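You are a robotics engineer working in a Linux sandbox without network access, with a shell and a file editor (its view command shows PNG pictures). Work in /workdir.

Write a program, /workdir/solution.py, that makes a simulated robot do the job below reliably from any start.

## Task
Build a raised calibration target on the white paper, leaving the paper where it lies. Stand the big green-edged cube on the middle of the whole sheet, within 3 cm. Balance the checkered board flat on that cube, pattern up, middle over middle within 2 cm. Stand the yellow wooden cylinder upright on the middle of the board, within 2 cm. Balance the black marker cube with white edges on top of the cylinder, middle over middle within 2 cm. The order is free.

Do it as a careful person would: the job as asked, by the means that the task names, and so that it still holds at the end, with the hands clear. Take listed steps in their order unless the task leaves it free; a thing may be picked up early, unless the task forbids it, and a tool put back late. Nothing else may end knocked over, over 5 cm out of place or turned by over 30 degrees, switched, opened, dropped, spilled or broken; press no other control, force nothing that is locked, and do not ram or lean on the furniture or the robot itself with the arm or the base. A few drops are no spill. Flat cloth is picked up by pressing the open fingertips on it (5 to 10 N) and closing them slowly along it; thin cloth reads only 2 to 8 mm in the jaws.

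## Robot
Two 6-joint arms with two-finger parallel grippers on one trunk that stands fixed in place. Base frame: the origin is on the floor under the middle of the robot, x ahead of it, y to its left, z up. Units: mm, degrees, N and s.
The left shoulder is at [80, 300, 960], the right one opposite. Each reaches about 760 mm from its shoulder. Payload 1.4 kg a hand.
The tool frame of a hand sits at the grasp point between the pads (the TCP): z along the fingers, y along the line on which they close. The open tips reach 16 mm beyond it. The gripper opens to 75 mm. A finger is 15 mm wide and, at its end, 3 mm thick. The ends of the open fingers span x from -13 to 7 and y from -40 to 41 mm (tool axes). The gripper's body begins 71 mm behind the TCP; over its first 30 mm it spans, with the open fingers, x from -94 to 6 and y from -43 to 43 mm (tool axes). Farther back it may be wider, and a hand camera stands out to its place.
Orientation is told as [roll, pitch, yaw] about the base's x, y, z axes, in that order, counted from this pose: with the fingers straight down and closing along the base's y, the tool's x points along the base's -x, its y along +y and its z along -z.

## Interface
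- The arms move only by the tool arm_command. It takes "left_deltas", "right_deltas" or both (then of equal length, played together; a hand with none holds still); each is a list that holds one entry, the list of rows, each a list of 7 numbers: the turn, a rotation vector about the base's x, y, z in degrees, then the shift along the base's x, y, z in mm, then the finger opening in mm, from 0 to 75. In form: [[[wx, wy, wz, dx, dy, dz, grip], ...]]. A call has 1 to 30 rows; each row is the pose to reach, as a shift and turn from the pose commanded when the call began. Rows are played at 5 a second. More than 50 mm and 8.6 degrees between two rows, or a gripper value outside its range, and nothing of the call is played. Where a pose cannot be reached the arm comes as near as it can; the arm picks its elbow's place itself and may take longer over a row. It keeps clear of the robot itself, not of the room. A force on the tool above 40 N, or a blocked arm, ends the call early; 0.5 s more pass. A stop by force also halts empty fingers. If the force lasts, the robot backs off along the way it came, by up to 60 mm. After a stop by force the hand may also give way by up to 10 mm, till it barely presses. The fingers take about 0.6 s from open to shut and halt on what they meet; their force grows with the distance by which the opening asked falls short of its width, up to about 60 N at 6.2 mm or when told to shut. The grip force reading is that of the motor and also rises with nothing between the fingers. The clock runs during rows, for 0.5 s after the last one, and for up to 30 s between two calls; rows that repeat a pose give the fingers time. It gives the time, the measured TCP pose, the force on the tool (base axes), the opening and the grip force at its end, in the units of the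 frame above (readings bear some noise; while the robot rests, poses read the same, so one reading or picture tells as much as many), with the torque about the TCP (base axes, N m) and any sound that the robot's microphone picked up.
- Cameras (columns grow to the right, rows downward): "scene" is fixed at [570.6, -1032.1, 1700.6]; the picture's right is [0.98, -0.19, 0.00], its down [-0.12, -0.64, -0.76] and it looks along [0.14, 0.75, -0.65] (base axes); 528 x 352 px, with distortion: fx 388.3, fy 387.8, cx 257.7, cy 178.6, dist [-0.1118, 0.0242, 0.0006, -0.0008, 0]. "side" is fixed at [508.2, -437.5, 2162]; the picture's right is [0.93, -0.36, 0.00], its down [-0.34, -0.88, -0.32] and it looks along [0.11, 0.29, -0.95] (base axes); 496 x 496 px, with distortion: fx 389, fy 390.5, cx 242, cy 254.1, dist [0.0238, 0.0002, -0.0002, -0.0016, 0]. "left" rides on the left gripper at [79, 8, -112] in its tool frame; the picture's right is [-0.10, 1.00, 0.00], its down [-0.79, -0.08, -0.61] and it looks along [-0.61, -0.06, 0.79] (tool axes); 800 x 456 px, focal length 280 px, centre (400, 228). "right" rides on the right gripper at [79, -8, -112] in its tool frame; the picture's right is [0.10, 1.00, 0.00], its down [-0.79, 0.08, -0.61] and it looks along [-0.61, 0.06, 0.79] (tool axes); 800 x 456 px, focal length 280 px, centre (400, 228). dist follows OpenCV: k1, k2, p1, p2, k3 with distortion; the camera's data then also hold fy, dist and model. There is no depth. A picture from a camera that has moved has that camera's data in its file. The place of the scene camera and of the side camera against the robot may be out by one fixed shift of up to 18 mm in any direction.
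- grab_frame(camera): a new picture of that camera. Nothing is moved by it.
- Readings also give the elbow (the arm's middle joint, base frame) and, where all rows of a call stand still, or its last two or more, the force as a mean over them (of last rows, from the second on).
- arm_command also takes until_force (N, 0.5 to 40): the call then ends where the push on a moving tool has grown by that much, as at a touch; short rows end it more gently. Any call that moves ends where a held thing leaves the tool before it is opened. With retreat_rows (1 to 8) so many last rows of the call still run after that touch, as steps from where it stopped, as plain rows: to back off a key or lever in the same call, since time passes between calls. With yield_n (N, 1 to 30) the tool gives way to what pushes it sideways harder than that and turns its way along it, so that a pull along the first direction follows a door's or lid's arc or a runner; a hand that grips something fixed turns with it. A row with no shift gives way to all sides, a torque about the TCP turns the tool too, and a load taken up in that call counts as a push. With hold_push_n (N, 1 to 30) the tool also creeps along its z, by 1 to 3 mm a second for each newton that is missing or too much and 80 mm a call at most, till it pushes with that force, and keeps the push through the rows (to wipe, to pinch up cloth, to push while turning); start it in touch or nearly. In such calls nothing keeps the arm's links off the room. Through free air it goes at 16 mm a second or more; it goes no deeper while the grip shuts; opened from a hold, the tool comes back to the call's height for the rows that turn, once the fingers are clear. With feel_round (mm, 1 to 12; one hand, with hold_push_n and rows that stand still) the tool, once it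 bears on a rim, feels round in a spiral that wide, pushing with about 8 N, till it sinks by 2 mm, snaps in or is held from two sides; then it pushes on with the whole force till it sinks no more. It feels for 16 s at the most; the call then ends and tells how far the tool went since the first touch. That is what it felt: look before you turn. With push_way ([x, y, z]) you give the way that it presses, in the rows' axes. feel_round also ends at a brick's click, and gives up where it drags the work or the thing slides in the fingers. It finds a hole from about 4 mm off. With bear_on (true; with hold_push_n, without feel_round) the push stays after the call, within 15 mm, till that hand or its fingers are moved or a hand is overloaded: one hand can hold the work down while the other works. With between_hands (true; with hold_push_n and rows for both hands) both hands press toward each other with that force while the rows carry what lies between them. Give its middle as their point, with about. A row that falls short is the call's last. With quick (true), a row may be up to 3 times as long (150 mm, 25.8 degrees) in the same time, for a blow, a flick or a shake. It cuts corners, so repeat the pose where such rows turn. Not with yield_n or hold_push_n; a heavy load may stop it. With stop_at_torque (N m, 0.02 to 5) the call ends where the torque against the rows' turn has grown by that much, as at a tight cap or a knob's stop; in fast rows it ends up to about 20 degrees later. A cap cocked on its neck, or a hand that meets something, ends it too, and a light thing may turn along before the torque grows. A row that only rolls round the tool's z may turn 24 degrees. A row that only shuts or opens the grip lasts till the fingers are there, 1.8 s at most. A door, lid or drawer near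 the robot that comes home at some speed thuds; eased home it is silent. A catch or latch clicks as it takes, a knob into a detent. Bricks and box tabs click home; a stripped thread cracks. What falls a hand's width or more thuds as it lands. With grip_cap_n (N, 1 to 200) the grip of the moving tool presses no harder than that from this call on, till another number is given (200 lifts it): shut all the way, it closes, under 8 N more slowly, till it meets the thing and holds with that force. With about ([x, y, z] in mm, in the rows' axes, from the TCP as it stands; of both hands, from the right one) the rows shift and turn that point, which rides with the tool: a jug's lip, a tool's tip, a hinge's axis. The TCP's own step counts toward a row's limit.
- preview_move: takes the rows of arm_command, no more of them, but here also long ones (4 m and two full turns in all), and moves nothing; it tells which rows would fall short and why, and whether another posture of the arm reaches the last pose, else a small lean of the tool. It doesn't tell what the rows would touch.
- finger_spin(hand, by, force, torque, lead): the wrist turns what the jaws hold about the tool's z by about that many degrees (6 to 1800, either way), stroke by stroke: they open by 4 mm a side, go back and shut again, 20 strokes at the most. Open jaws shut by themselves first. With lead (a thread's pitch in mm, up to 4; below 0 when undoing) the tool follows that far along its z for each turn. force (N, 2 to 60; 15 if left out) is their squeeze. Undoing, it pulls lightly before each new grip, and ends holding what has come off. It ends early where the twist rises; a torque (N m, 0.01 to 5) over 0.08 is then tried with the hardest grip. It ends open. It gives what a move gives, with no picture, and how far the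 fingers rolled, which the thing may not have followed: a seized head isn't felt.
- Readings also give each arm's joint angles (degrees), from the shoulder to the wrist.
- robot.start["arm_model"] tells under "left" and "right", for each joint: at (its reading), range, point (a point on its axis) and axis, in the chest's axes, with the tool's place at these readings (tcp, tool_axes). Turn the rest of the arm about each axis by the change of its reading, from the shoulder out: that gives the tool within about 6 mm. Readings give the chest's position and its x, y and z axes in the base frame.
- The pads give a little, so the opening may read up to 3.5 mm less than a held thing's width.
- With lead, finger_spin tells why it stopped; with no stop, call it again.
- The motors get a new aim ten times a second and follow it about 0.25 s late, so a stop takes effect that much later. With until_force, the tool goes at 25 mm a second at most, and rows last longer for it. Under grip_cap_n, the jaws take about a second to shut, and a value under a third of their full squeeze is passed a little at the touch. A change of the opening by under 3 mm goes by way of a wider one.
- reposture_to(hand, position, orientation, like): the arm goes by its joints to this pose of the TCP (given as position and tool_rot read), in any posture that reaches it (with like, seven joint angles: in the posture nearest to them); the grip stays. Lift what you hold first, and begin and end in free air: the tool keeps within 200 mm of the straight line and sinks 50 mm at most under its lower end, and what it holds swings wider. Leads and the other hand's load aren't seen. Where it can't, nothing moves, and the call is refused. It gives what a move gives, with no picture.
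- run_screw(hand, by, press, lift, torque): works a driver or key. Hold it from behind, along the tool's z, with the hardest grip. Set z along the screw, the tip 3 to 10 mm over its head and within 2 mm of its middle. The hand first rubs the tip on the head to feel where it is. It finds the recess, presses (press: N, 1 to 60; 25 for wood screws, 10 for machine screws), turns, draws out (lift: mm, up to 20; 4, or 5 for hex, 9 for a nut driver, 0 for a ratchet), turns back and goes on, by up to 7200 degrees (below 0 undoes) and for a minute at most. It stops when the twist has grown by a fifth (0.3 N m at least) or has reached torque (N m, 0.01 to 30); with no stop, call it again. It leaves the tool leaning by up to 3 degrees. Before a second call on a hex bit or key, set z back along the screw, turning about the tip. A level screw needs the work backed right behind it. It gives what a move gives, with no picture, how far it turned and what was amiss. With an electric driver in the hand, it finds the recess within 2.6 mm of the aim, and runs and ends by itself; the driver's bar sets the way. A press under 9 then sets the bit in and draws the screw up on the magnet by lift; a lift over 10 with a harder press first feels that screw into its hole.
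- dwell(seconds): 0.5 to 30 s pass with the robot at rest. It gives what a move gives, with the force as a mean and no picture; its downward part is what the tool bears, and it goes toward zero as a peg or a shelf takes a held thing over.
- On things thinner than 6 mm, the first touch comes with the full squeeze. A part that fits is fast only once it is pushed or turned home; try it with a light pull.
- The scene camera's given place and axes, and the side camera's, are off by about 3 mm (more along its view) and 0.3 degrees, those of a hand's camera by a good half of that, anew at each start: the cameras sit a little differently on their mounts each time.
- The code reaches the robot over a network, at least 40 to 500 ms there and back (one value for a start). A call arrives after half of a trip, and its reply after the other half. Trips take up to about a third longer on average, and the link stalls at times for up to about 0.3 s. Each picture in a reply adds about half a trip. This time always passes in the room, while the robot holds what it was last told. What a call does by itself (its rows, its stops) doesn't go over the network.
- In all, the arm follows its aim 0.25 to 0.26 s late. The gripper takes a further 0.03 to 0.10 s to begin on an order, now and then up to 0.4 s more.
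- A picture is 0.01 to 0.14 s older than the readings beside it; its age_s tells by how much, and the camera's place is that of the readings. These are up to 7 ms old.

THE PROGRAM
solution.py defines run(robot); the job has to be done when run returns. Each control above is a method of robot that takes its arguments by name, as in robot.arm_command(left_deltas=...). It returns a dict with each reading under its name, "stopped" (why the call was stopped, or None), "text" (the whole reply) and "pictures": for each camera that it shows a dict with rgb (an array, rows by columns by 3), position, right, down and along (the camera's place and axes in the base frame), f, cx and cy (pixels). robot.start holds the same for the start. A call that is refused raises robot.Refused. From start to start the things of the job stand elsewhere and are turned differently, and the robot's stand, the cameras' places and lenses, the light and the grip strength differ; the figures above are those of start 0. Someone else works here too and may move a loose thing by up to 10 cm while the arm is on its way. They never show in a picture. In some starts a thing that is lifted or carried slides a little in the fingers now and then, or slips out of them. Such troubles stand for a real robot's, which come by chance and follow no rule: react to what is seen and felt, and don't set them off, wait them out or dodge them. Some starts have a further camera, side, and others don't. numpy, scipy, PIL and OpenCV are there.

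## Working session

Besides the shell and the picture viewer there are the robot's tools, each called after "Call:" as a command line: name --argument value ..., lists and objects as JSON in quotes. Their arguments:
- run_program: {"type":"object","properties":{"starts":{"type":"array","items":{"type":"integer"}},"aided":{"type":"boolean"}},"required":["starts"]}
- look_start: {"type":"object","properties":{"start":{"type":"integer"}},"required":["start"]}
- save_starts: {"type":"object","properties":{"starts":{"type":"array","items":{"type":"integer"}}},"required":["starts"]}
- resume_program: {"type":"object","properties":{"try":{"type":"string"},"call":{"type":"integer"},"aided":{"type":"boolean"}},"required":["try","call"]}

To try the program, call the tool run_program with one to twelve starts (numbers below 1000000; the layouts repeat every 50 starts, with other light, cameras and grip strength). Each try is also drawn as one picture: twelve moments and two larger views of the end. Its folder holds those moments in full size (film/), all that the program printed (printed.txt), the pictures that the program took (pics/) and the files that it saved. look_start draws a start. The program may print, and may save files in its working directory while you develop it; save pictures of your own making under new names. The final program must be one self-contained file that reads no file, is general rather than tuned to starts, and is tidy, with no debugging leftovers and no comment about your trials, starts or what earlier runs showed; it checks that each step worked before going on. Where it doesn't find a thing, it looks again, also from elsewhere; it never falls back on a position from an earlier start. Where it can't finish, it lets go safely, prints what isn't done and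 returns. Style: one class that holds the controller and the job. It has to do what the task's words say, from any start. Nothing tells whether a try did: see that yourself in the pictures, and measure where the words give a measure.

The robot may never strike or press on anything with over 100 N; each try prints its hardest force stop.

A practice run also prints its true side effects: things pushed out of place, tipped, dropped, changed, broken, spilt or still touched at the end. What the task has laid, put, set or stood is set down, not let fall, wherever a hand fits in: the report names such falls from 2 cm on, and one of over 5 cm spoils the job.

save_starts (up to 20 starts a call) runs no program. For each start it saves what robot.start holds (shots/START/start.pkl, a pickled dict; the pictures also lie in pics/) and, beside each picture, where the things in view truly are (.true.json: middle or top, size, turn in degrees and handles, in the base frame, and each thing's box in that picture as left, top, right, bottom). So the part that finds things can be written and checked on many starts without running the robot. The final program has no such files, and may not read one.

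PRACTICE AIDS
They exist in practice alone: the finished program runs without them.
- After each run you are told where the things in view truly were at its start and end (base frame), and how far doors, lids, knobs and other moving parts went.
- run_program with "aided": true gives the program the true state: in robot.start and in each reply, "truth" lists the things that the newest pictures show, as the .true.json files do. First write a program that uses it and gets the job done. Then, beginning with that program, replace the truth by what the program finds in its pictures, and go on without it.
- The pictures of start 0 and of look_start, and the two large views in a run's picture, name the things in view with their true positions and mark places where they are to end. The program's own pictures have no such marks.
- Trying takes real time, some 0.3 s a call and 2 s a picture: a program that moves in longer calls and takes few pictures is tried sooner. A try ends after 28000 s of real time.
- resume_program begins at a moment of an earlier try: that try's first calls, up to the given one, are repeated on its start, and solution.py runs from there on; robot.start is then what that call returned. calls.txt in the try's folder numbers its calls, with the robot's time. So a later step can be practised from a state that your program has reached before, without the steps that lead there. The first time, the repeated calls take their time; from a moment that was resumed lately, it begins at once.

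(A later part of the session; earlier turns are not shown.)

View /workdir/v/a.png

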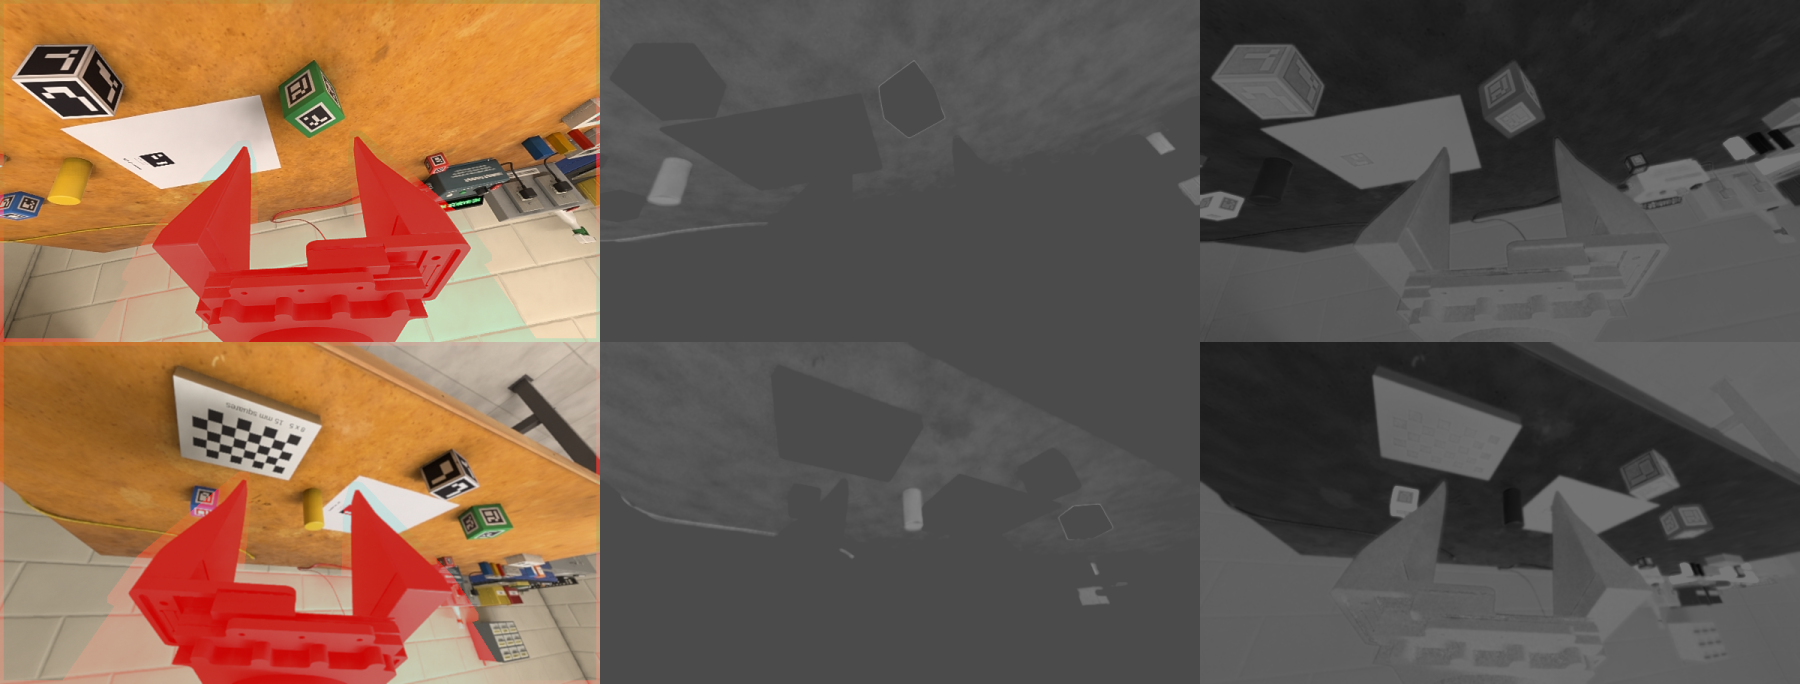

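```bash
cd /workdir; ls; ls dev runs; wc -l dev/*.py; cat dev/p1_geometry.py
```

```text
dev
pics
runs
shots
solution.py
start0
summ.py
v
dev:
a1.py
a2.py
a3.py
a4.py
a5.py
e1.py
e2.py
e3.py
err.pkl
kin0.py
mont.py
p1_geometry.py
p2_vision.py
t1.py
vis0.py

runs:
003_start0
004_start0
005_start1
005_start14
005_start3
006_start7
   21 dev/a1.py
   22 dev/a2.py
   35 dev/a3.py
   15 dev/a4.py
   24 dev/a5.py
   14 dev/e1.py
   20 dev/e2.py
   33 dev/e3.py
   59 dev/kin0.py
    7 dev/mont.py
  223 dev/p1_geometry.py
  246 dev/p2_vision.py
   13 dev/t1.py
   88 dev/vis0.py
  820 total
"""Builds a raised calibration target on the paper: green cube, board, cylinder, marker cube.

The hand cameras fit edge models of the things. One Kalman filter joins these fits into the
things' places and into each arm's calibration. Grips and routes are chosen by searching a
kinematic and collision model. The board is too wide for the jaws, so it is first drawn over the
bench's front edge and then taken by its rim.

Units are mm and degrees. A pose is a 4 x 4 matrix in the base frame; most functions also take
stacks of poses.
"""
from itertools import product

import cv2
import numpy as np
from scipy.spatial.transform import Rotation

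# ---------------------------------------------------------------- the things

BENCH_Z = 860.0
LAYERS = ("green", "board", "cylinder", "marker")
SIZE = {
    "paper": np.array([279.4, 215.9, 0.5]),
    "board": np.array([150.0, 110.0, 18.0]),
    "green": np.array([60.0, 60.0, 60.0]),
    "marker": np.array([50.0, 50.0, 50.0]),
    "cylinder": np.array([36.0, 36.0, 70.0]),
    "blue": np.array([40.0, 40.0, 40.0]),
}
LABEL = {"paper": "paper", "board": "checkered board", "green": "green cube",
         "marker": "marker cube", "cylinder": "cylinder", "blue": "blue cube"}
SUPPORT = dict(zip(LAYERS, ("paper",) + LAYERS))
ALLOWED_OFFSET = {"green": 30.0, "board": 20.0, "cylinder": 20.0, "marker": 20.0}
WANTED_OFFSET = {"green": 23.0, "board": 11.0, "cylinder": 11.0, "marker": 11.0}

# ---------------------------------------------------------------- the robot

SIDE = {"left": 1, "right": -1}
OTHER = {"left": "right", "right": "left"}
OPEN = 75.0
SHOULDER, UPPER_ARM, FOREARM, WRIST_LINK, FOREARM_BEND = 20.0, 264.0, 252.2, 73.9, 13.77
TCP_TO_WRIST = np.array([-43.6, 0.0, -166.6])
JOINT_LOW = np.array([-110.0, -80.0, 20.0, -88.0, -88.0, -118.0])
JOINT_HIGH = np.array([110.0, 118.0, 172.0, 88.0, 88.0, 118.0])
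JOINT_LAG = np.array([0.17, 0.40, 0.33, 0.33, 0.27, 0.25])
PLATFORM_MIDDLE, PLATFORM_HALF = np.array([20.0, 0.0, 835.0]), np.array([150.0, 425.0, 27.0])
FINGERS_DOWN = np.diag([-1.0, 1.0, -1.0, 1.0])

# Spheres (x, y, z, radius) in the tool frame; a finger's y counts from its inner face.
FINGER_SPHERES = np.array(
    [(x, 2.5, z, 2.5) for x in (-10.5, -3, 4.5) for z in (13.5, 0)]
    + [(x, 4, -15, 4) for x in (-15, -6, 3)] + [(x, 7, -32, 7) for x in (-30, -15, 0)]
    + [(x, 10, -48, 10) for x in (-52, -28, -3)] + [(x, 13, -62, 13) for x in (-78, -54, -30, -6)])
BODY_SPHERES = np.array(
    [(x, y, -86, 17) for x in (-79, -44, -9) for y in (-33, 0, 33)]
    + [(-44, 0, z, 32) for z in (-115, -142, -167)] + [(x, 0, -120, 7) for x in (5, 30, 55)])
CAMERA_RADIUS = 18.0

# How far an arm may be from its readings: joint zeros, base pose, camera mount, joint play.
ARM_SPREAD = np.array([0.6, 0.6, 0.7, 3.0, 2.0, 3.0,
                       9.0, 3.0, 3.0, 0.4, 0.4, 0.1,
                       1.7, 1.7, 1.7, 0.2, 0.2, 0.2,
                       0.1, 0.1, 0.1, 0.15, 0.15, 0.15])
ZEROS, BASE, MOUNT, PLAY = (slice(i, i + 6) for i in (0, 6, 12, 18))


# ---------------------------------------------------------------- poses and kinematics

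def about(axis, degrees):
    """Turn about the axis "x", "y" or "z"."""
    angle = np.radians(np.asarray(degrees, float))
    i, j = {"x": (1, 2), "y": (2, 0), "z": (0, 1)}[axis]
    pose = np.tile(np.eye(4), angle.shape + (1, 1))
    pose[..., i, i] = pose[..., j, j] = np.cos(angle)
    pose[..., j, i], pose[..., i, j] = np.sin(angle), -np.sin(angle)
    return pose


def shift(vector):
    vector = np.asarray(vector, float)
    pose = np.tile(np.eye(4), vector.shape[:-1] + (1, 1))
    pose[..., :3, 3] = vector
    return pose


def rise(height):
    return shift(np.multiply.outer(height, [0.0, 0.0, 1.0]))


def inverse(pose):
    return np.linalg.inv(pose)


def carry_points(pose, points):
    return points @ np.swapaxes(pose[..., :3, :3], -1, -2) + pose[..., None, :3, 3]


def nudged(pose, step):
    """The pose shifted by step[:3] and turned about its own origin by the vector step[3:]."""
    result = pose.copy()
    result[:3, 3] += step[:3]
    result[:3, :3] = cv2.Rodrigues(np.radians(step[3:]))[0] @ pose[:3, :3]
    return result


def step_between(start, end):
    """The step for which nudged(start, step) is end."""
    turn = Rotation.from_matrix(end[:3, :3] @ start[:3, :3].T).as_rotvec(degrees=True)
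    return np.r_[end[:3, 3] - start[:3, 3], turn]


def distance(a, b):
    return float(np.linalg.norm(a[:3, 3] - b[:3, 3]))


def bearing(vector):
    return np.degrees(np.arctan2(vector[..., 1], vector[..., 0]))


def tilt(pose):
    return float(np.degrees(np.arccos(np.clip(pose[2, 2], -1, 1))))


def pointing(heading, pitch, roll=0.0):
    """Tool orientation: pitch 0 is straight down, 90 is level along the heading."""
    return about("z", heading) @ about("y", -np.asarray(pitch)) @ about("z", roll) @ FINGERS_DOWN


def arm_frames(joints):
    """Poses of elbow, forearm's end, wrist and tool, seen from the arm's foot."""
    swing, shoulder, elbow, pitch, yaw, roll = np.moveaxis(joints, -1, 0)
    upper = about("z", swing) @ shift([SHOULDER, 0, 0]) @ about("y", shoulder) @ rise(UPPER_ARM)
    fore = upper @ about("y", elbow - FOREARM_BEND) @ rise(FOREARM)
    wrist = fore @ about("y", pitch + FOREARM_BEND - 180) @ rise(-WRIST_LINK)
    tool = wrist @ about("x", yaw) @ about("z", roll) @ FINGERS_DOWN @ shift(-TCP_TO_WRIST)
    return upper, fore, wrist, tool


def arm_joints(tool):
    """Joint angles for a tool pose seen from the arm's foot; too far a pose gives a stretched arm."""
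    wrist = (tool @ shift(TCP_TO_WRIST))[..., :3, 3]
    swing = bearing(wrist)
    local = about("z", -swing) @ tool @ FINGERS_DOWN
    yaw = -np.arcsin(np.clip(local[..., 1, 2], -1, 1))
    lean = np.arctan2(local[..., 0, 2], local[..., 2, 2])
    roll = np.arctan2(local[..., 1, 0], local[..., 1, 1])
    out = np.hypot(wrist[..., 0], wrist[..., 1]) - SHOULDER + WRIST_LINK * np.sin(lean)
    up = wrist[..., 2] + WRIST_LINK * np.cos(lean)
    fold = (out ** 2 + up ** 2 - UPPER_ARM ** 2 - FOREARM ** 2) / (2 * UPPER_ARM * FOREARM)
    fold = np.arccos(np.clip(fold, -1, 1))
    shoulder = np.arctan2(out, up) - np.arctan2(FOREARM * np.sin(fold),
                                                UPPER_ARM + FOREARM * np.cos(fold))
    elbow = fold + np.radians(FOREARM_BEND)
    angles = np.degrees([shoulder, elbow, lean + np.pi - shoulder - elbow, yaw, roll])
    return np.stack([swing, *angles], axis=-1)


def joint_margin(joints):
    return np.minimum(joints - JOINT_LOW, JOINT_HIGH - joints).min(axis=-1)


def straight_line(start, end, spacing):
    step = step_between(start, end)
    count = int(max(np.linalg.norm(step[:3]) / spacing, np.linalg.norm(step[3:]) / 4)) + 1
    return np.array([nudged(start, step * t) for t in np.linspace(0, 1, count + 1)])


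# ---------------------------------------------------------------- shapes

CUBE_TURNS = np.array([face @ about("z", spin) for spin in (0, 90, 180, 270) for face in (
    np.eye(4), about("x", 90), about("x", -90), about("y", 90), about("y", -90), about("x", 180))])


def corners(name):
    if name != "cylinder":
        return np.array(list(product((-0.5, 0.5), repeat=3))) * SIZE[name]
    angles = np.radians(np.arange(0, 360, 10))
    return np.array([(np.cos(a), np.sin(a), end) for a in angles for end in (-1, 1)]) * SIZE[name] / 2


def skin(name):
    """Points spread over a thing's surface."""
    axes = [np.linspace(-size / 2, size / 2, int(size / 28) + 2) for size in SIZE[name]]
    points = np.array(list(product(*axes)))
    if name == "cylinder":
        points[:, :2] *= SIZE[name][0] / 2 / np.maximum(np.hypot(*points.T[:2]), 1)[:, None]
    return points


def box_distance(points, half):
    outside = np.abs(points) - half
    return np.linalg.norm(np.maximum(outside, 0), axis=-1) + np.minimum(outside.max(axis=-1), 0)


def thing_distance(name, pose, points):
    local = (points - pose[:3, 3]) @ pose[:3, :3]
    if name == "cylinder":
        local = np.stack([np.hypot(local[..., 0], local[..., 1]), local[..., 2]], axis=-1)
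        return box_distance(local, SIZE[name][1:] / 2)
    return box_distance(local, SIZE[name] / 2)


def likest(name, pose, model):
    """Of the poses in which the thing looks just the same, the one turned most like model."""
    if name == "cylinder":
        axis = pose[:3, 2] * (1 if pose[:3, 2] @ model[:3, 2] >= 0 else -1)
        turn = Rotation.align_vectors([axis], [model[:3, 2]])[0].as_rotvec(degrees=True)
        return nudged(model, np.r_[pose[:3, 3] - model[:3, 3], turn])
    turns = {"board": np.eye(4)[None], "paper": about("z", [0, 180])}.get(name, CUBE_TURNS)
    options = pose @ turns
    return options[np.argmax((options[:, :3, :3] * model[:3, :3]).sum(axis=(1, 2)))]


def standing(name, place, yaw, level):
    return shift([place[0], place[1], level + SIZE[name][2] / 2]) @ about("z", yaw)


def top_of(name, pose):
    return float(carry_points(pose, corners(name))[:, 2].max())


def bottom_of(name, pose):
    return float(carry_points(pose, corners(name))[:, 2].min())
```

```bash
cd /workdir; cat dev/p2_vision.py
```

```text
# ---------------------------------------------------------------- vision

# The picture channel in which a thing stands out from the bench, and the one that hints at it.
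OUTLINE_CHANNEL = {"board": "pale", "green": "green", "marker": "pale", "cylinder": "yellow",
                   "blue": "blue"}
BLOB_CHANNEL = {"paper": "white", "board": "dark", "green": "green", "marker": "dark",
                "cylinder": "yellow", "blue": "blue"}
LEAST_EDGE = 5.0


def frame_edges(middle, half, spacing, outward, gap):
    """Edge samples round a rectangle: point, way to the brighter side, face normal, spacing, gap.

    The gap is how far off the edge may be searched before a like one comes.
    """
    rows = []
    for axis, side in product((0, 1), (-1, 1)):
        count = max(2, round(2 * half[1 - axis] / spacing))
        for along in (np.arange(count) + 0.5) / count * 2 - 1:
            point, way = np.array(middle, float), np.zeros(3)
            point[axis] += side * half[axis]
            point[1 - axis] += along * (half[1 - axis] - 1)
            way[axis] = side * outward
            rows.append([*point, *way, 0, 0, 1, spacing, gap])
    return np.array(rows)


def cube_print(name, squares):
    face = np.vstack([frame_edges((0, 0, SIZE[name][2] / 2), (half, half), 4, outward, gap)
                      for half, outward, gap in squares])
    return np.vstack([np.hstack([face[:, i:i + 3] @ turn[:3, :3].T for i in (0, 3, 6)] + [face[:, 9:]])
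                      for turn in CUBE_TURNS[:6]])


PRINTED = {
    "paper": ("white", frame_edges((0, 0, 0), SIZE["paper"] / 2, 8, -1, 60)),
    "board": ("grey", np.vstack([frame_edges((15 * i - 52.5, 15 * j - 24, 9), (7.5, 7.5), 7, 1, 12)
                                 for i in range(8) for j in range(5) if (i + j) % 2 == 0])),
    "green": ("grey", cube_print("green", [(16, 1, 5), (20, -1, 4.5)])),
    "marker": ("grey", cube_print("marker", [(21, 1, 6)])),
    "blue": ("grey", cube_print("blue", [(10.5, 1, 3.5)])),
}


def picture_pose(picture):
    pose = shift(picture["position"])
    axes = np.array([picture["right"], picture["down"], picture["along"]], float).T
    pose[:3, :3] = Rotation.from_matrix(axes).as_matrix()
    return pose


def project(view, points):
    """Pixels and depths of points in the base frame."""
    local = (points - view["pose"][:3, 3]) @ view["pose"][:3, :3]
    return local[..., :2] / np.maximum(local[..., 2:], 1) * view["f"] + view["centre"], local[..., 2]


def sample(image, pixels):
    pixels = np.atleast_2d(pixels[..., 0]).astype("f4"), np.atleast_2d(pixels[..., 1]).astype("f4")
    return cv2.remap(image, *pixels, cv2.INTER_LINEAR, borderMode=cv2.BORDER_REPLICATE)


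def make_view(picture, mount, opening):
    """A hand camera's picture as channels, with a mask of what its own hand leaves free."""
    rgb = cv2.GaussianBlur(picture["rgb"].astype("f4"), (0, 0), 0.7)
    r, g, b = np.moveaxis(rgb, -1, 0)
    warm = np.maximum(r, g)
    view = {
        "f": picture["f"], "centre": np.array([picture["cx"], picture["cy"]]) - 0.5, "pose": mount,
        "grey": rgb.mean(axis=2), "white": rgb.min(axis=2), "dark": 255 - rgb.max(axis=2),
        "pale": 120 * np.minimum((b + 8) / (warm + 8), 1),
        "green": 150 * np.maximum((g - np.maximum(r, b)) / (g + 20), -0.1),
        "blue": 150 * np.maximum((b - warm) / (b + 20), -0.1),
        "yellow": 250 * np.maximum((np.minimum(r, g) - b) / (warm + 20), 0.3),
    }
    finger = np.array([(7, 0, 17), (-13, 0, 17), (7, 4, 17), (7, 27, -58), (7, 27, -75),
                       (7, 0, -75), (-85, 0, -60)]) + [0, opening / 2, 0]
    body = np.array(list(product((-94, 7), (-60, 60), (-125, -62))))
    hidden = np.zeros(rgb.shape[:2], np.uint8)
    for part in (finger, finger * [1, -1, 1], body):
        cv2.fillConvexPoly(hidden, cv2.convexHull(project(view, part)[0].astype(np.int32)), 1)
    hidden[[0, -1]] = hidden[:, [0, -1]] = 1
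    view["free"] = 1 - cv2.dilate(hidden, np.ones((9, 9), np.uint8))
    wood = (view["free"] > 0) & (r > g * 1.15) & (g > b * 1.5) & (r > 80)
    view["wood"] = {key: float(np.median(view[key][wood])) if wood.any() else 0.0
                    for key in ("white", "dark", "pale", "yellow")}
    return view


def in_sight(view, points, name=None):
    """Which points lie in the picture, behind neither the hand nor another thing."""
    pixels, depth = project(view, points)
    visible = (depth > 20) & (sample(view["free"], pixels).reshape(depth.shape) > 0)
    for other, pose in view["things"].items():
        if other not in (name, "paper"):
            local = (points - pose[:3, 3]) @ pose[:3, :3]
            ray = (view["pose"][:3, 3] - points) @ pose[:3, :3] + 1e-9
            half = SIZE[other] / 2 + [1.5, 1.5, -2]
            near, far = np.sort([(-half - local) / ray, (half - local) / ray], axis=0)
            visible &= np.maximum(near.max(axis=-1), 0) >= np.minimum(far.min(axis=-1), 1)
    return visible


def printed_edges(view, name, pose):
    """Visible samples of the print: point, normal in the picture, length and gap in pixels."""
    table = PRINTED[name][1]
    points = carry_points(pose, table[:, :3])
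    way, facing = table[:, 3:6] @ pose[:3, :3].T, table[:, 6:9] @ pose[:3, :3].T
    ray = view["pose"][:3, 3] - points
    pixels = project(view, points)[0]
    along = project(view, points + np.cross(way, facing))[0] - pixels
    length = np.linalg.norm(along, axis=1) + 1e-9
    normals = along[:, ::-1] * [1, -1] / length[:, None]
    across = (normals * (project(view, points + way)[0] - pixels)).sum(axis=1)
    gaps = np.abs(across) * table[:, 10]
    keep = ((ray * facing).sum(axis=1) > 0.12 * np.linalg.norm(ray, axis=1)) & (gaps > 2.2)
    edges = np.column_stack([points, normals * np.sign(across)[:, None], length * table[:, 9], gaps])
    return edges[keep & in_sight(view, points, name)]


def outline_edges(view, name, pose):
    """Visible samples of the silhouette, in the same form."""
    points = carry_points(pose, corners(name))
    pixels, depth = project(view, points)
    if depth.min() < 20:
        return np.empty((0, 7))
    hull = cv2.convexHull(pixels.astype("f4"), returnPoints=False).ravel()
    rows = []
    for i, j in zip(hull, np.roll(hull, 1)):
        along = pixels[j] - pixels[i]
        length = np.hypot(*along) + 1e-9
        normal = np.array([along[1], -along[0]]) / length
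        normal *= np.sign(normal @ (pixels.mean(axis=0) - pixels[i]))
        count = min(int(length / 5) + 1, 30)
        rows += [[*(points[i] + (points[j] - points[i]) * (k + 0.5) / count), *normal, length / count, 40]
                 for k in range(count)]
    edges = np.array(rows)
    return edges[in_sight(view, edges[:, :3], name)]


def match_edges(view, channel, edges, reach):
    """How far along its normal each sample finds its edge in the picture; nan where it finds none."""
    if not len(edges):
        return np.empty(0)
    offsets = np.arange(-reach - 1, reach + 1.01, 0.5)
    pixels = project(view, edges[:, :3])[0][:, None] + edges[:, None, 3:5] * offsets[:, None]
    profile = sample(view[channel], pixels)
    slope = profile[:, 2:] - profile[:, :-2]
    before, here, after, offsets = slope[:, :-2], slope[:, 1:-1], slope[:, 2:], offsets[2:-2]
    peak = (here >= before) & (here >= after) & (here > LEAST_EDGE) & (np.abs(offsets) <= edges[:, 6:])
    merit = peak * here * np.exp(-0.5 * (offsets / reach) ** 2)
    best = np.arange(len(edges)), merit.argmax(axis=1)
    bend = np.minimum((before - 2 * here + after)[best], -1e-3)
    return np.where(peak[best], offsets[best[1]] + 0.25 * (before - after)[best] / bend, np.nan)


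def edge_sets(view, name, pose):
    """Channel and samples of a thing's edges; the set that proves the thing best comes first."""
    sets = [(PRINTED[name][0], printed_edges(view, name, pose))] if name in PRINTED else []
    if name in OUTLINE_CHANNEL:
        sets.append((OUTLINE_CHANNEL[name], outline_edges(view, name, pose)))
    return sets


def fit_pose(view, name, guess, spread, reach):
    """Fits a thing's edges to the picture, searching from `reach` pixels down to two.

    Gives the pose, its information matrix, the share of the edges that were found and the length
    of those in sight. `spread` is the covariance of the guess.
    """
    pose, prior, information = guess, np.linalg.inv(spread), np.zeros((6, 6))
    reaches = [r for r in (30, 22, 16, 12, 9, 6, 4) if r <= reach] + [3, 2, 2]
    for reach in reaches:
        sets = edge_sets(view, name, pose)
        if len(sets) == 2 and reach > 8 and len(sets[1][1]) > 10:
            sets = sets[1:]
        edges = np.vstack([edges for _, edges in sets])
        found = np.concatenate([match_edges(view, *each, reach) for each in sets])
        trust = np.concatenate([np.full(len(e), 0.1 if k else 1.0) for k, (_, e) in enumerate(sets)])
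        trust *= np.minimum(edges[:, 5] / 5, 1)
        edges, trust, found = (a[np.isfinite(found)] for a in (edges, trust, found))
        if len(edges) < 8:
            return None
        pixels, depth = project(view, edges[:, :3])
        normals = edges[:, 3:5]
        outward = (normals * (pixels - view["centre"])).sum(axis=1)
        gain = np.column_stack([normals * view["f"], -outward]) / depth[:, None] @ view["pose"][:3, :3].T
        gain = np.hstack([gain, np.radians(np.cross(edges[:, :3] - pose[:3, 3], gain))])
        noise, step = max(0.6, reach / 4), np.zeros(6)
        for softness in (3, 1.5, 1):
            weight = trust / (noise ** 2 + ((found - gain @ step) / softness) ** 2)
            information = gain.T @ (gain * weight[:, None])
            step = np.linalg.solve(information + prior,
                                   gain.T @ (weight * found) + prior @ step_between(pose, guess))
        pose = nudged(pose, step)
    sets = edge_sets(view, name, pose)
    shares = [edges[np.abs(match_edges(view, channel, edges, 2.5)) < (2.0 if k else 1.2), 5].sum()
              / (edges[:, 5].sum() + 1e-9) for k, (channel, edges) in enumerate(sets)]
    share = shares[0] * (name not in ("green", "blue") or shares[1] > 0.3)
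    return {"pose": pose, "information": information, "share": share, "length": sets[0][1][:, 5].sum()}


def convincing(fit, share):
    return fit is not None and fit["share"] >= share and fit["length"] >= 100


def blob_middles(view, name, height):
    """Places at this height where the picture has a patch of about the thing's colour and size."""
    channel, wood = BLOB_CHANNEL[name], view["wood"]
    level = {"white": wood["white"] * 1.3 + 55, "dark": 255 - (255 - wood["dark"]) * 0.42,
             "yellow": wood["yellow"] + 28, "green": 15, "blue": 25}[channel]
    mask = ((view[channel] > level) & (view["free"] > 0)).astype(np.uint8)
    if channel != "white":
        mask = cv2.morphologyEx(mask, cv2.MORPH_CLOSE, np.ones((9, 9), np.uint8))
    mask = cv2.morphologyEx(mask, cv2.MORPH_OPEN, np.ones((3, 3), np.uint8))
    camera, places = view["pose"], []
    for contour in cv2.findContours(mask, cv2.RETR_EXTERNAL, cv2.CHAIN_APPROX_SIMPLE)[0]:
        hull = cv2.convexHull(contour)[:, 0]
        rays = np.column_stack([(hull - view["centre"]) / view["f"], np.ones(len(hull))]) @ camera[:3, :3].T
        if cv2.contourArea(hull) < 120 or rays[:, 2].max() > -0.03 or camera[2, 3] < height + 10:
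            continue
        patch = (camera[:2, 3] + rays[:, :2] * (height - camera[2, 3]) / rays[:, 2:]).astype("f4")
        place = np.r_[cv2.minAreaRect(patch)[0], height]
        whole = project(view, corners(name) + place)[0].astype("f4")
        part = cv2.contourArea(hull) / (cv2.contourArea(cv2.convexHull(whole)) + 1e-9)
        if 0.2 < part < 1.8 and 280 < place[0] < 1000 and abs(place[1]) < 650:
            places.append(place)
    return places


def front_edge_samples(view):
    """The x at which the bench's top begins, for each line of y that shows it."""
    xs, ys = np.arange(240, 640, 0.5), np.arange(-450, 450, 6.0)
    points = np.stack(np.meshgrid(xs, ys, [BENCH_Z]), axis=-1)[:, :, 0]
    pixels, depth = project(view, points)
    usable = in_sight(view, points) & (depth < 450)
    wood = sample(view["pale"], pixels) < view["wood"]["pale"] + 11
    samples = []
    for seen, top in zip(usable, wood):
        runs = np.convolve(seen & top, np.ones(30), "valid") == 30
        first = runs.argmax()
        if runs.any() and first >= 30 and seen[first - 30:first].all() and top[first - 30:first].mean() < 0.3:
            samples.append(xs[first])
    return samples
```

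```bash
cd /workdir; cat dev/kin0.py; cat dev/vis0.py; cat dev/mont.py; cat dev/t1.py
```

```text
import pickle, numpy as np, cv2
from scipy.spatial.transform import Rotation as Rot
R0=np.diag([-1.,1,-1])
SIDE={'left':1,'right':-1}
def rot(ax,d): return Rot.from_euler(ax,d,degrees=True).as_matrix()
def tool(heading,pitch,roll=0): return rot('z',heading)@rot('y',-pitch)@rot('z',roll)@R0
L1,L2,L3,BEND=264.0,252.2,73.9,13.77
WOFF=np.array([43.6,0,166.6])
def ik(hand,p,R):
    s=SIDE[hand]; M=R@R0; W=p+M@WOFF-np.array([60,300*s,960.])
    a=np.degrees(np.arctan2(W[1],W[0])); N=rot('z',-a)@M
    b=-np.degrees(np.arcsin(N[1,2])); phi=np.arctan2(N[0,2],N[2,2]); g=np.degrees(np.arctan2(N[1,0],N[1,1]))
    r=np.hypot(W[0],W[1])-20+L3*np.sin(phi); h=W[2]+L3*np.cos(phi); d=np.hypot(r,h)
    if d>L1+L2: return None
    e=np.degrees(np.arccos((d*d-L1**2-L2**2)/(2*L1*L2)))
    j2=np.degrees(np.arctan2(r,h)-np.arccos((L1**2+d*d-L2**2)/(2*L1*d))); j3=e+BEND
    return np.array([a,j2,j3,np.degrees(phi)+180-j2-j3,b,g])
def fk(hand,q):
    s=SIDE[hand]; a,j2,j3,j4,b,g=q
    Rz=rot('z',a); Rw=Rz@rot('y',j2+j3+j4-180); M=Rw@rot('x',b)@rot('z',g)
    p=np.array([60,300*s,960.])+Rz@(np.array([20,0,0])+rot('y',j2)@[0,0,L1]+rot('y',j2+j3-BEND)@[0,0,L2])-Rw@[0,0,L3]-M@WOFF
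    return p,M@R0
def canon(hand,j):
    s=SIDE[hand]; return np.array([-s*j[0],j[1],j[3],j[4],s*(j[5]-90),s*j[6]])
def ok(q,m=2): return q is not None and abs(q[3])<88-m and abs(q[4])<88-m and abs(q[5])<118-m and q[2]>22 and q[1]<118-m and q[2]<175-m
class Rb:
    def __init__(s,robot):
        s.robot=robot; s.r=robot.start; s.log=[]; s.grip={'left':75,'right':75}
        s.cmd={h:s.pose(h) for h in SIDE}
    def pose(s,h): return np.array(s.r[h+'_position'],float),rot('xyz',s.r[h+'_tool_rot'])@R0
    def q(s,h): return canon(h,s.r[h+'_joint angles'])
    def play(s,h,poses,grip=None,**kw):
        if grip is not None: s.grip[h]=grip
        for i in range(0,len(poses),30):
            p0,Ra=s.cmd[h]
            rows=[[*Rot.from_matrix(R@Ra.T).as_rotvec(degrees=True),*(p-p0),s.grip[h]] for p,R in poses[i:i+30]]
            s.r=s.robot.arm_command(**{h+'_deltas':[np.array(rows).tolist()]},**kw)
            s.cmd[h]=poses[i:i+30][-1]
            odd=[k+': '+str(v) for k,v in s.r.items() if 'reach' in k or 'short' in k]
            if s.r['stopped'] or odd:
                print('STOP',s.r['stopped'],odd); s.cmd[h]=s.pose(h); return False
        return True
    def line(s,h,p,R=None,grip=None,step=25,**kw):
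        p0,Ra=s.cmd[h]; p=np.array(p,float); R=Ra if R is None else R
        w=Rot.from_matrix(R@Ra.T).as_rotvec()
        n=int(max(np.linalg.norm(p-p0)/step,np.degrees(np.linalg.norm(w))/6))+1
        return s.play(h,[(p0+(p-p0)*t,Rot.from_rotvec(w*t).as_matrix()@Ra) for t in np.arange(1,n+1)/n],grip,**kw)
    def joint(s,h,p,R,grip=None):
        q0=ik(h,*s.cmd[h]); q1=ik(h,np.array(p,float),R)
        if not ok(q1): print('unreachable',h,p,q1); return False
        n=int(np.abs(q1-q0).sum()/7)+1
        return s.play(h,[fk(h,q0+(q1-q0)*t) for t in np.arange(1,n+1)/n],grip)
    def snap(s,c,tag=''):
        r=s.robot.grab_frame(camera=c); p=r['pictures'][c]
        s.log.append(dict(tag=tag,cam=c,pic=p,read={k:v for k,v in s.r.items() if k!='pictures'},cmd=dict(s.cmd),truth=r.get('truth')))
        pickle.dump(s.log,open('log.pkl','wb')); return p
    def show(s,h,tag=''):
        p,R=s.pose(h); pc,Rc=s.cmd[h]
        print(tag,h,p,'err',(p-pc).round(1),Rot.from_matrix(R@Rc.T).as_rotvec(degrees=True).round(1),'F',s.r[h+'_ft_force'],'T',s.r[h+'_ft_torque'],'w',s.r[h+'_gripper_width'],s.r[h+'_grip_force'])
from kin0 import *
from scipy.optimize import least_squares
FACES=[np.eye(3),rot('x',90),rot('x',-90),rot('y',90),rot('y',-90),rot('x',180)]
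def sq(half,half2,step,sign):
    P=[];D=[]
    for (a,b,ax) in ((half,half2,0),(half2,half,1)):
        n=max(2,int(2*b/step))
        for t in (np.arange(n)+.5)/n*2-1:
            for s in (-1,1):
                p=[0,0,0];d=[0,0,0];p[ax]=s*a;p[1-ax]=t*(b-1.5);d[ax]=s*sign;P.append(p);D.append(d)
    return np.array(P,float),np.array(D,float)
def cube(size,rings):
    P=[];D=[];N=[];C=[]
    for F in FACES:
        for half,sign in rings:
            p,d=sq(half,half,4,sign); p[:,2]=size/2
            P.append(p@F.T);D.append(d@F.T);N.append(np.tile(F[:,2],(len(p),1)));C.append(np.zeros(len(p),int))
    return [np.concatenate(x) for x in (P,D,N,C)]
def board():
    P=[];D=[]
    for i in range(8):
        for j in range(5):
            if (i+j)%2==PAR:
                p,d=sq(7.5,7.5,7,1); P.append(p*[1,1,0]+[-52.5+15*i,-30+15*j+6,9]);D.append(d)
    C=[np.zeros(sum(map(len,P)),int)]
    P=np.concatenate(P);D=np.concatenate(D)
    return P,D,np.tile([0,0,1.],(len(P),1)),np.concatenate(C)
PAR=0
def paper():
    p,d=sq(139.7,108,15,-1); return p,d,np.tile([0,0,1.],(len(p),1)),np.ones(len(p),int)
MODEL={'green':cube(60,[(16,1),(20,-1)]),'marker':cube(50,[(21,1)]),'board':board(),'paper':paper()}
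def truth(T):
    o={}
    for t in T:
        n={'calibration board':'board','marker cube':'marker','wooden cylinder':'cyl','paper sheet':'paper','test cube':'green'}.get(t['name'])
        if n=='green' and t['size'][0]<50: n='blue' if t['size'][0]>35 else None
        if n=='paper':
            c=np.array(t['own_corners']); d=c[1]-c[0]+c[2]-c[3]; o[n]=(np.r_[t['centre'][:2],860.3],rot('z',np.degrees(np.arctan2(d[1],d[0]))))
        elif n: o[n]=(np.array(t['centre']),rot('z',t['yaw']))
    return o
def campose(pic):
    R=np.array([pic['right'],pic['down'],pic['along']]).T; u,_,v=np.linalg.svd(R); return np.array(pic['position']),u@v
def proj(X,c,R,f=279.7):
    v=(X-c)@R; return v[:,:2]/np.maximum(v[:,2:],1)*f+[399.5,227.5],v[:,2]
def samp(im,uv): return cv2.remap(im,uv[...,0].astype('f4'),uv[...,1].astype('f4'),cv2.INTER_LINEAR,borderMode=cv2.BORDER_REPLICATE)
def refine(pic,objs,c,R,ranges=(4,3,2,2)):
    rgb=pic['rgb'].astype('f4'); ch=[cv2.GaussianBlur(x,(0,0),.6) for x in (rgb.mean(2),rgb[...,2])]
    P,D,N,C=[np.concatenate(x) for x in zip(*[(m[0]@Ro.T+p,m[1]@Ro.T,m[2]@Ro.T,m[3]) for n,(p,Ro) in objs.items() if n in MODEL for m in [MODEL[n]]])]
    for rg in ranges:
        uv,z=proj(P,c,R); ray=c-P; ray/=np.linalg.norm(ray,axis=1)[:,None]
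        m=(z>20)&((ray*N).sum(1)>.25)&(uv[:,0]>4)&(uv[:,0]<795)&(uv[:,1]>4)&(uv[:,1]<451)
        p=P[m];u=uv[m]; t=proj(p+np.cross(D[m],N[m]),c,R)[0]-u; n=t[:,::-1]*[1,-1]; n/=np.linalg.norm(n,axis=1)[:,None]
        n*=np.sign((n*(proj(p+D[m],c,R)[0]-u)).sum(1))[:,None]
        s=np.arange(-rg-1,rg+1.01,.5); g=u[:,None]+n[:,None]*s[None,:,None]
        pr=np.where(C[m][:,None]==0,samp(ch[0],g),samp(ch[1],g)); d=pr[:,2:]-pr[:,:-2]
        k=d[:,1:-1].argmax(1)+1; i=np.arange(len(k)); a,b,e=d[i,k-1],d[i,k],d[i,k+1]
        good=(b>8)&(b>=a)&(b>=e); off=s[k+1]+.25*(a-e)/np.minimum(a-2*b+e,-1e-3)
        tg=(u+n*off[:,None])[good];p=p[good];n=n[good]
        if len(p)<20: return None
        def res(x): return ((proj(p,c+x[3:],Rot.from_rotvec(x[:3]/200).as_matrix()@R)[0]-tg)*n).sum(1)
        r=least_squares(res,np.zeros(6),loss='cauchy',f_scale=.5); c=c+r.x[3:];R=Rot.from_rotvec(r.x[:3]/200).as_matrix()@R
    inl=np.abs(r.fun)<1; cov=np.linalg.inv(r.jac.T@r.jac+1e-6*np.eye(6))*.1
    return c,R,inl.sum(),m.sum(),r.fun[inl].std(),np.sqrt(np.diag(cov))
par=cv2.aruco.DetectorParameters(); par.cornerRefinementMethod=cv2.aruco.CORNER_REFINE_SUBPIX
det=cv2.aruco.ArucoDetector(cv2.aruco.getPredefinedDictionary(cv2.aruco.DICT_ARUCO_ORIGINAL),par)
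def init(pic,objs):
    c,R=campose(pic); im=cv2.resize(pic['rgb'],None,fx=2,fy=2,interpolation=cv2.INTER_CUBIC)
    co,ids,_=det.detectMarkers(im); X=[];U=[]; pairs=[]
    for x,i in zip(co,[] if ids is None else ids.ravel()):
        n='marker' if i<20 else 'green' if 550<i<600 else None
        if not n: continue
        h,s=(21,25) if n=='marker' else (16,30); x=(x[0]-.5)/2; best=None
        for F in FACES:
            Q=(np.array([[-h,h,s],[h,h,s],[h,-h,s],[-h,-h,s]])@F.T)@objs[n][1].T+objs[n][0]
            if (c-Q.mean(0))@(objs[n][1]@F[:,2])<0: continue
            u=proj(Q,c,R)[0]
            for k in range(4):
                e=np.roll(u,k,0)-x; sc=np.abs(e-e.mean(0)).sum()
                if best is None or sc<best[0]: best=(sc,np.roll(Q,k,0))
        if best: X.append(best[1]);U.append(x)
    f,cb=cv2.findChessboardCornersSB(cv2.cvtColor(im,cv2.COLOR_RGB2GRAY),(7,4))
    if f:
        cb=(cb.reshape(4,7,2)-.5)/2; Q=np.array([[-45+15*i,-22.5+15*j+6,9] for j in range(4) for i in range(7)])@objs['board'][1].T+objs['board'][0]
        u=proj(Q,c,R)[0]; X.append(Q);U.append(min([cb[::a,::b].reshape(-1,2) for a in(1,-1) for b in (1,-1)],key=lambda v:np.abs(v-u).sum()))
    if not X: return None
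    X=np.concatenate(X);U=np.concatenate(U)
    r=least_squares(lambda x:np.r_[(proj(X,c+x[3:],Rot.from_rotvec(x[:3]/200).as_matrix()@R)[0]-U).ravel(),x*.03],np.zeros(6),loss='soft_l1')
    return c+r.x[3:],Rot.from_rotvec(r.x[:3]/200).as_matrix()@R
import cv2,numpy as np
def mont(ims,cols=2,out='/workdir/v/a.png',w=800):
    o=[]
    for im in ims:
        o.append(cv2.resize(im,(w,int(w*ims[0].shape[0]/ims[0].shape[1])),interpolation=cv2.INTER_AREA if w<im.shape[1] else cv2.INTER_CUBIC))
    while len(o)%cols: o.append(o[0]*0)
    cv2.imwrite(out,np.vstack([np.hstack(o[i:i+cols]) for i in range(0,len(o),cols)])[:,:,::-1])
import pickle,sys,glob,json
exec(open('p1_geometry.py').read()+open('p2_vision.py').read())
from mont import mont
L=pickle.load(open('../runs/005_start3/log.pkl','rb'))
import kin0
ims=[]
for l in [L[2],L[18]]:
    h=l['cam']; T=shift(l['read'][h+'_position']); T[:3,:3]=kin0.rot('xyz',l['read'][h+'_tool_rot'])@kin0.R0
    q=arm_joints(shift([-60,-300*SIDE[h],-960])@T); print(q,kin0.ik(h,T[:3,3],T[:3,:3]),np.abs(shift([60,300*SIDE[h],960])@arm_frames(q)[3]-T).max())
    v=make_view(l['pic'],inverse(T)@picture_pose(l['pic']),75); print(v['wood'])
    im=l['pic']['rgb'].copy(); im[v['free']==0,0]=200; ims.append(im)
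    ims+= [np.dstack([np.clip(v[k],0,255).astype('u1')]*3) for k in ('yellow','pale')]
mont(ims,3,w=600)
```

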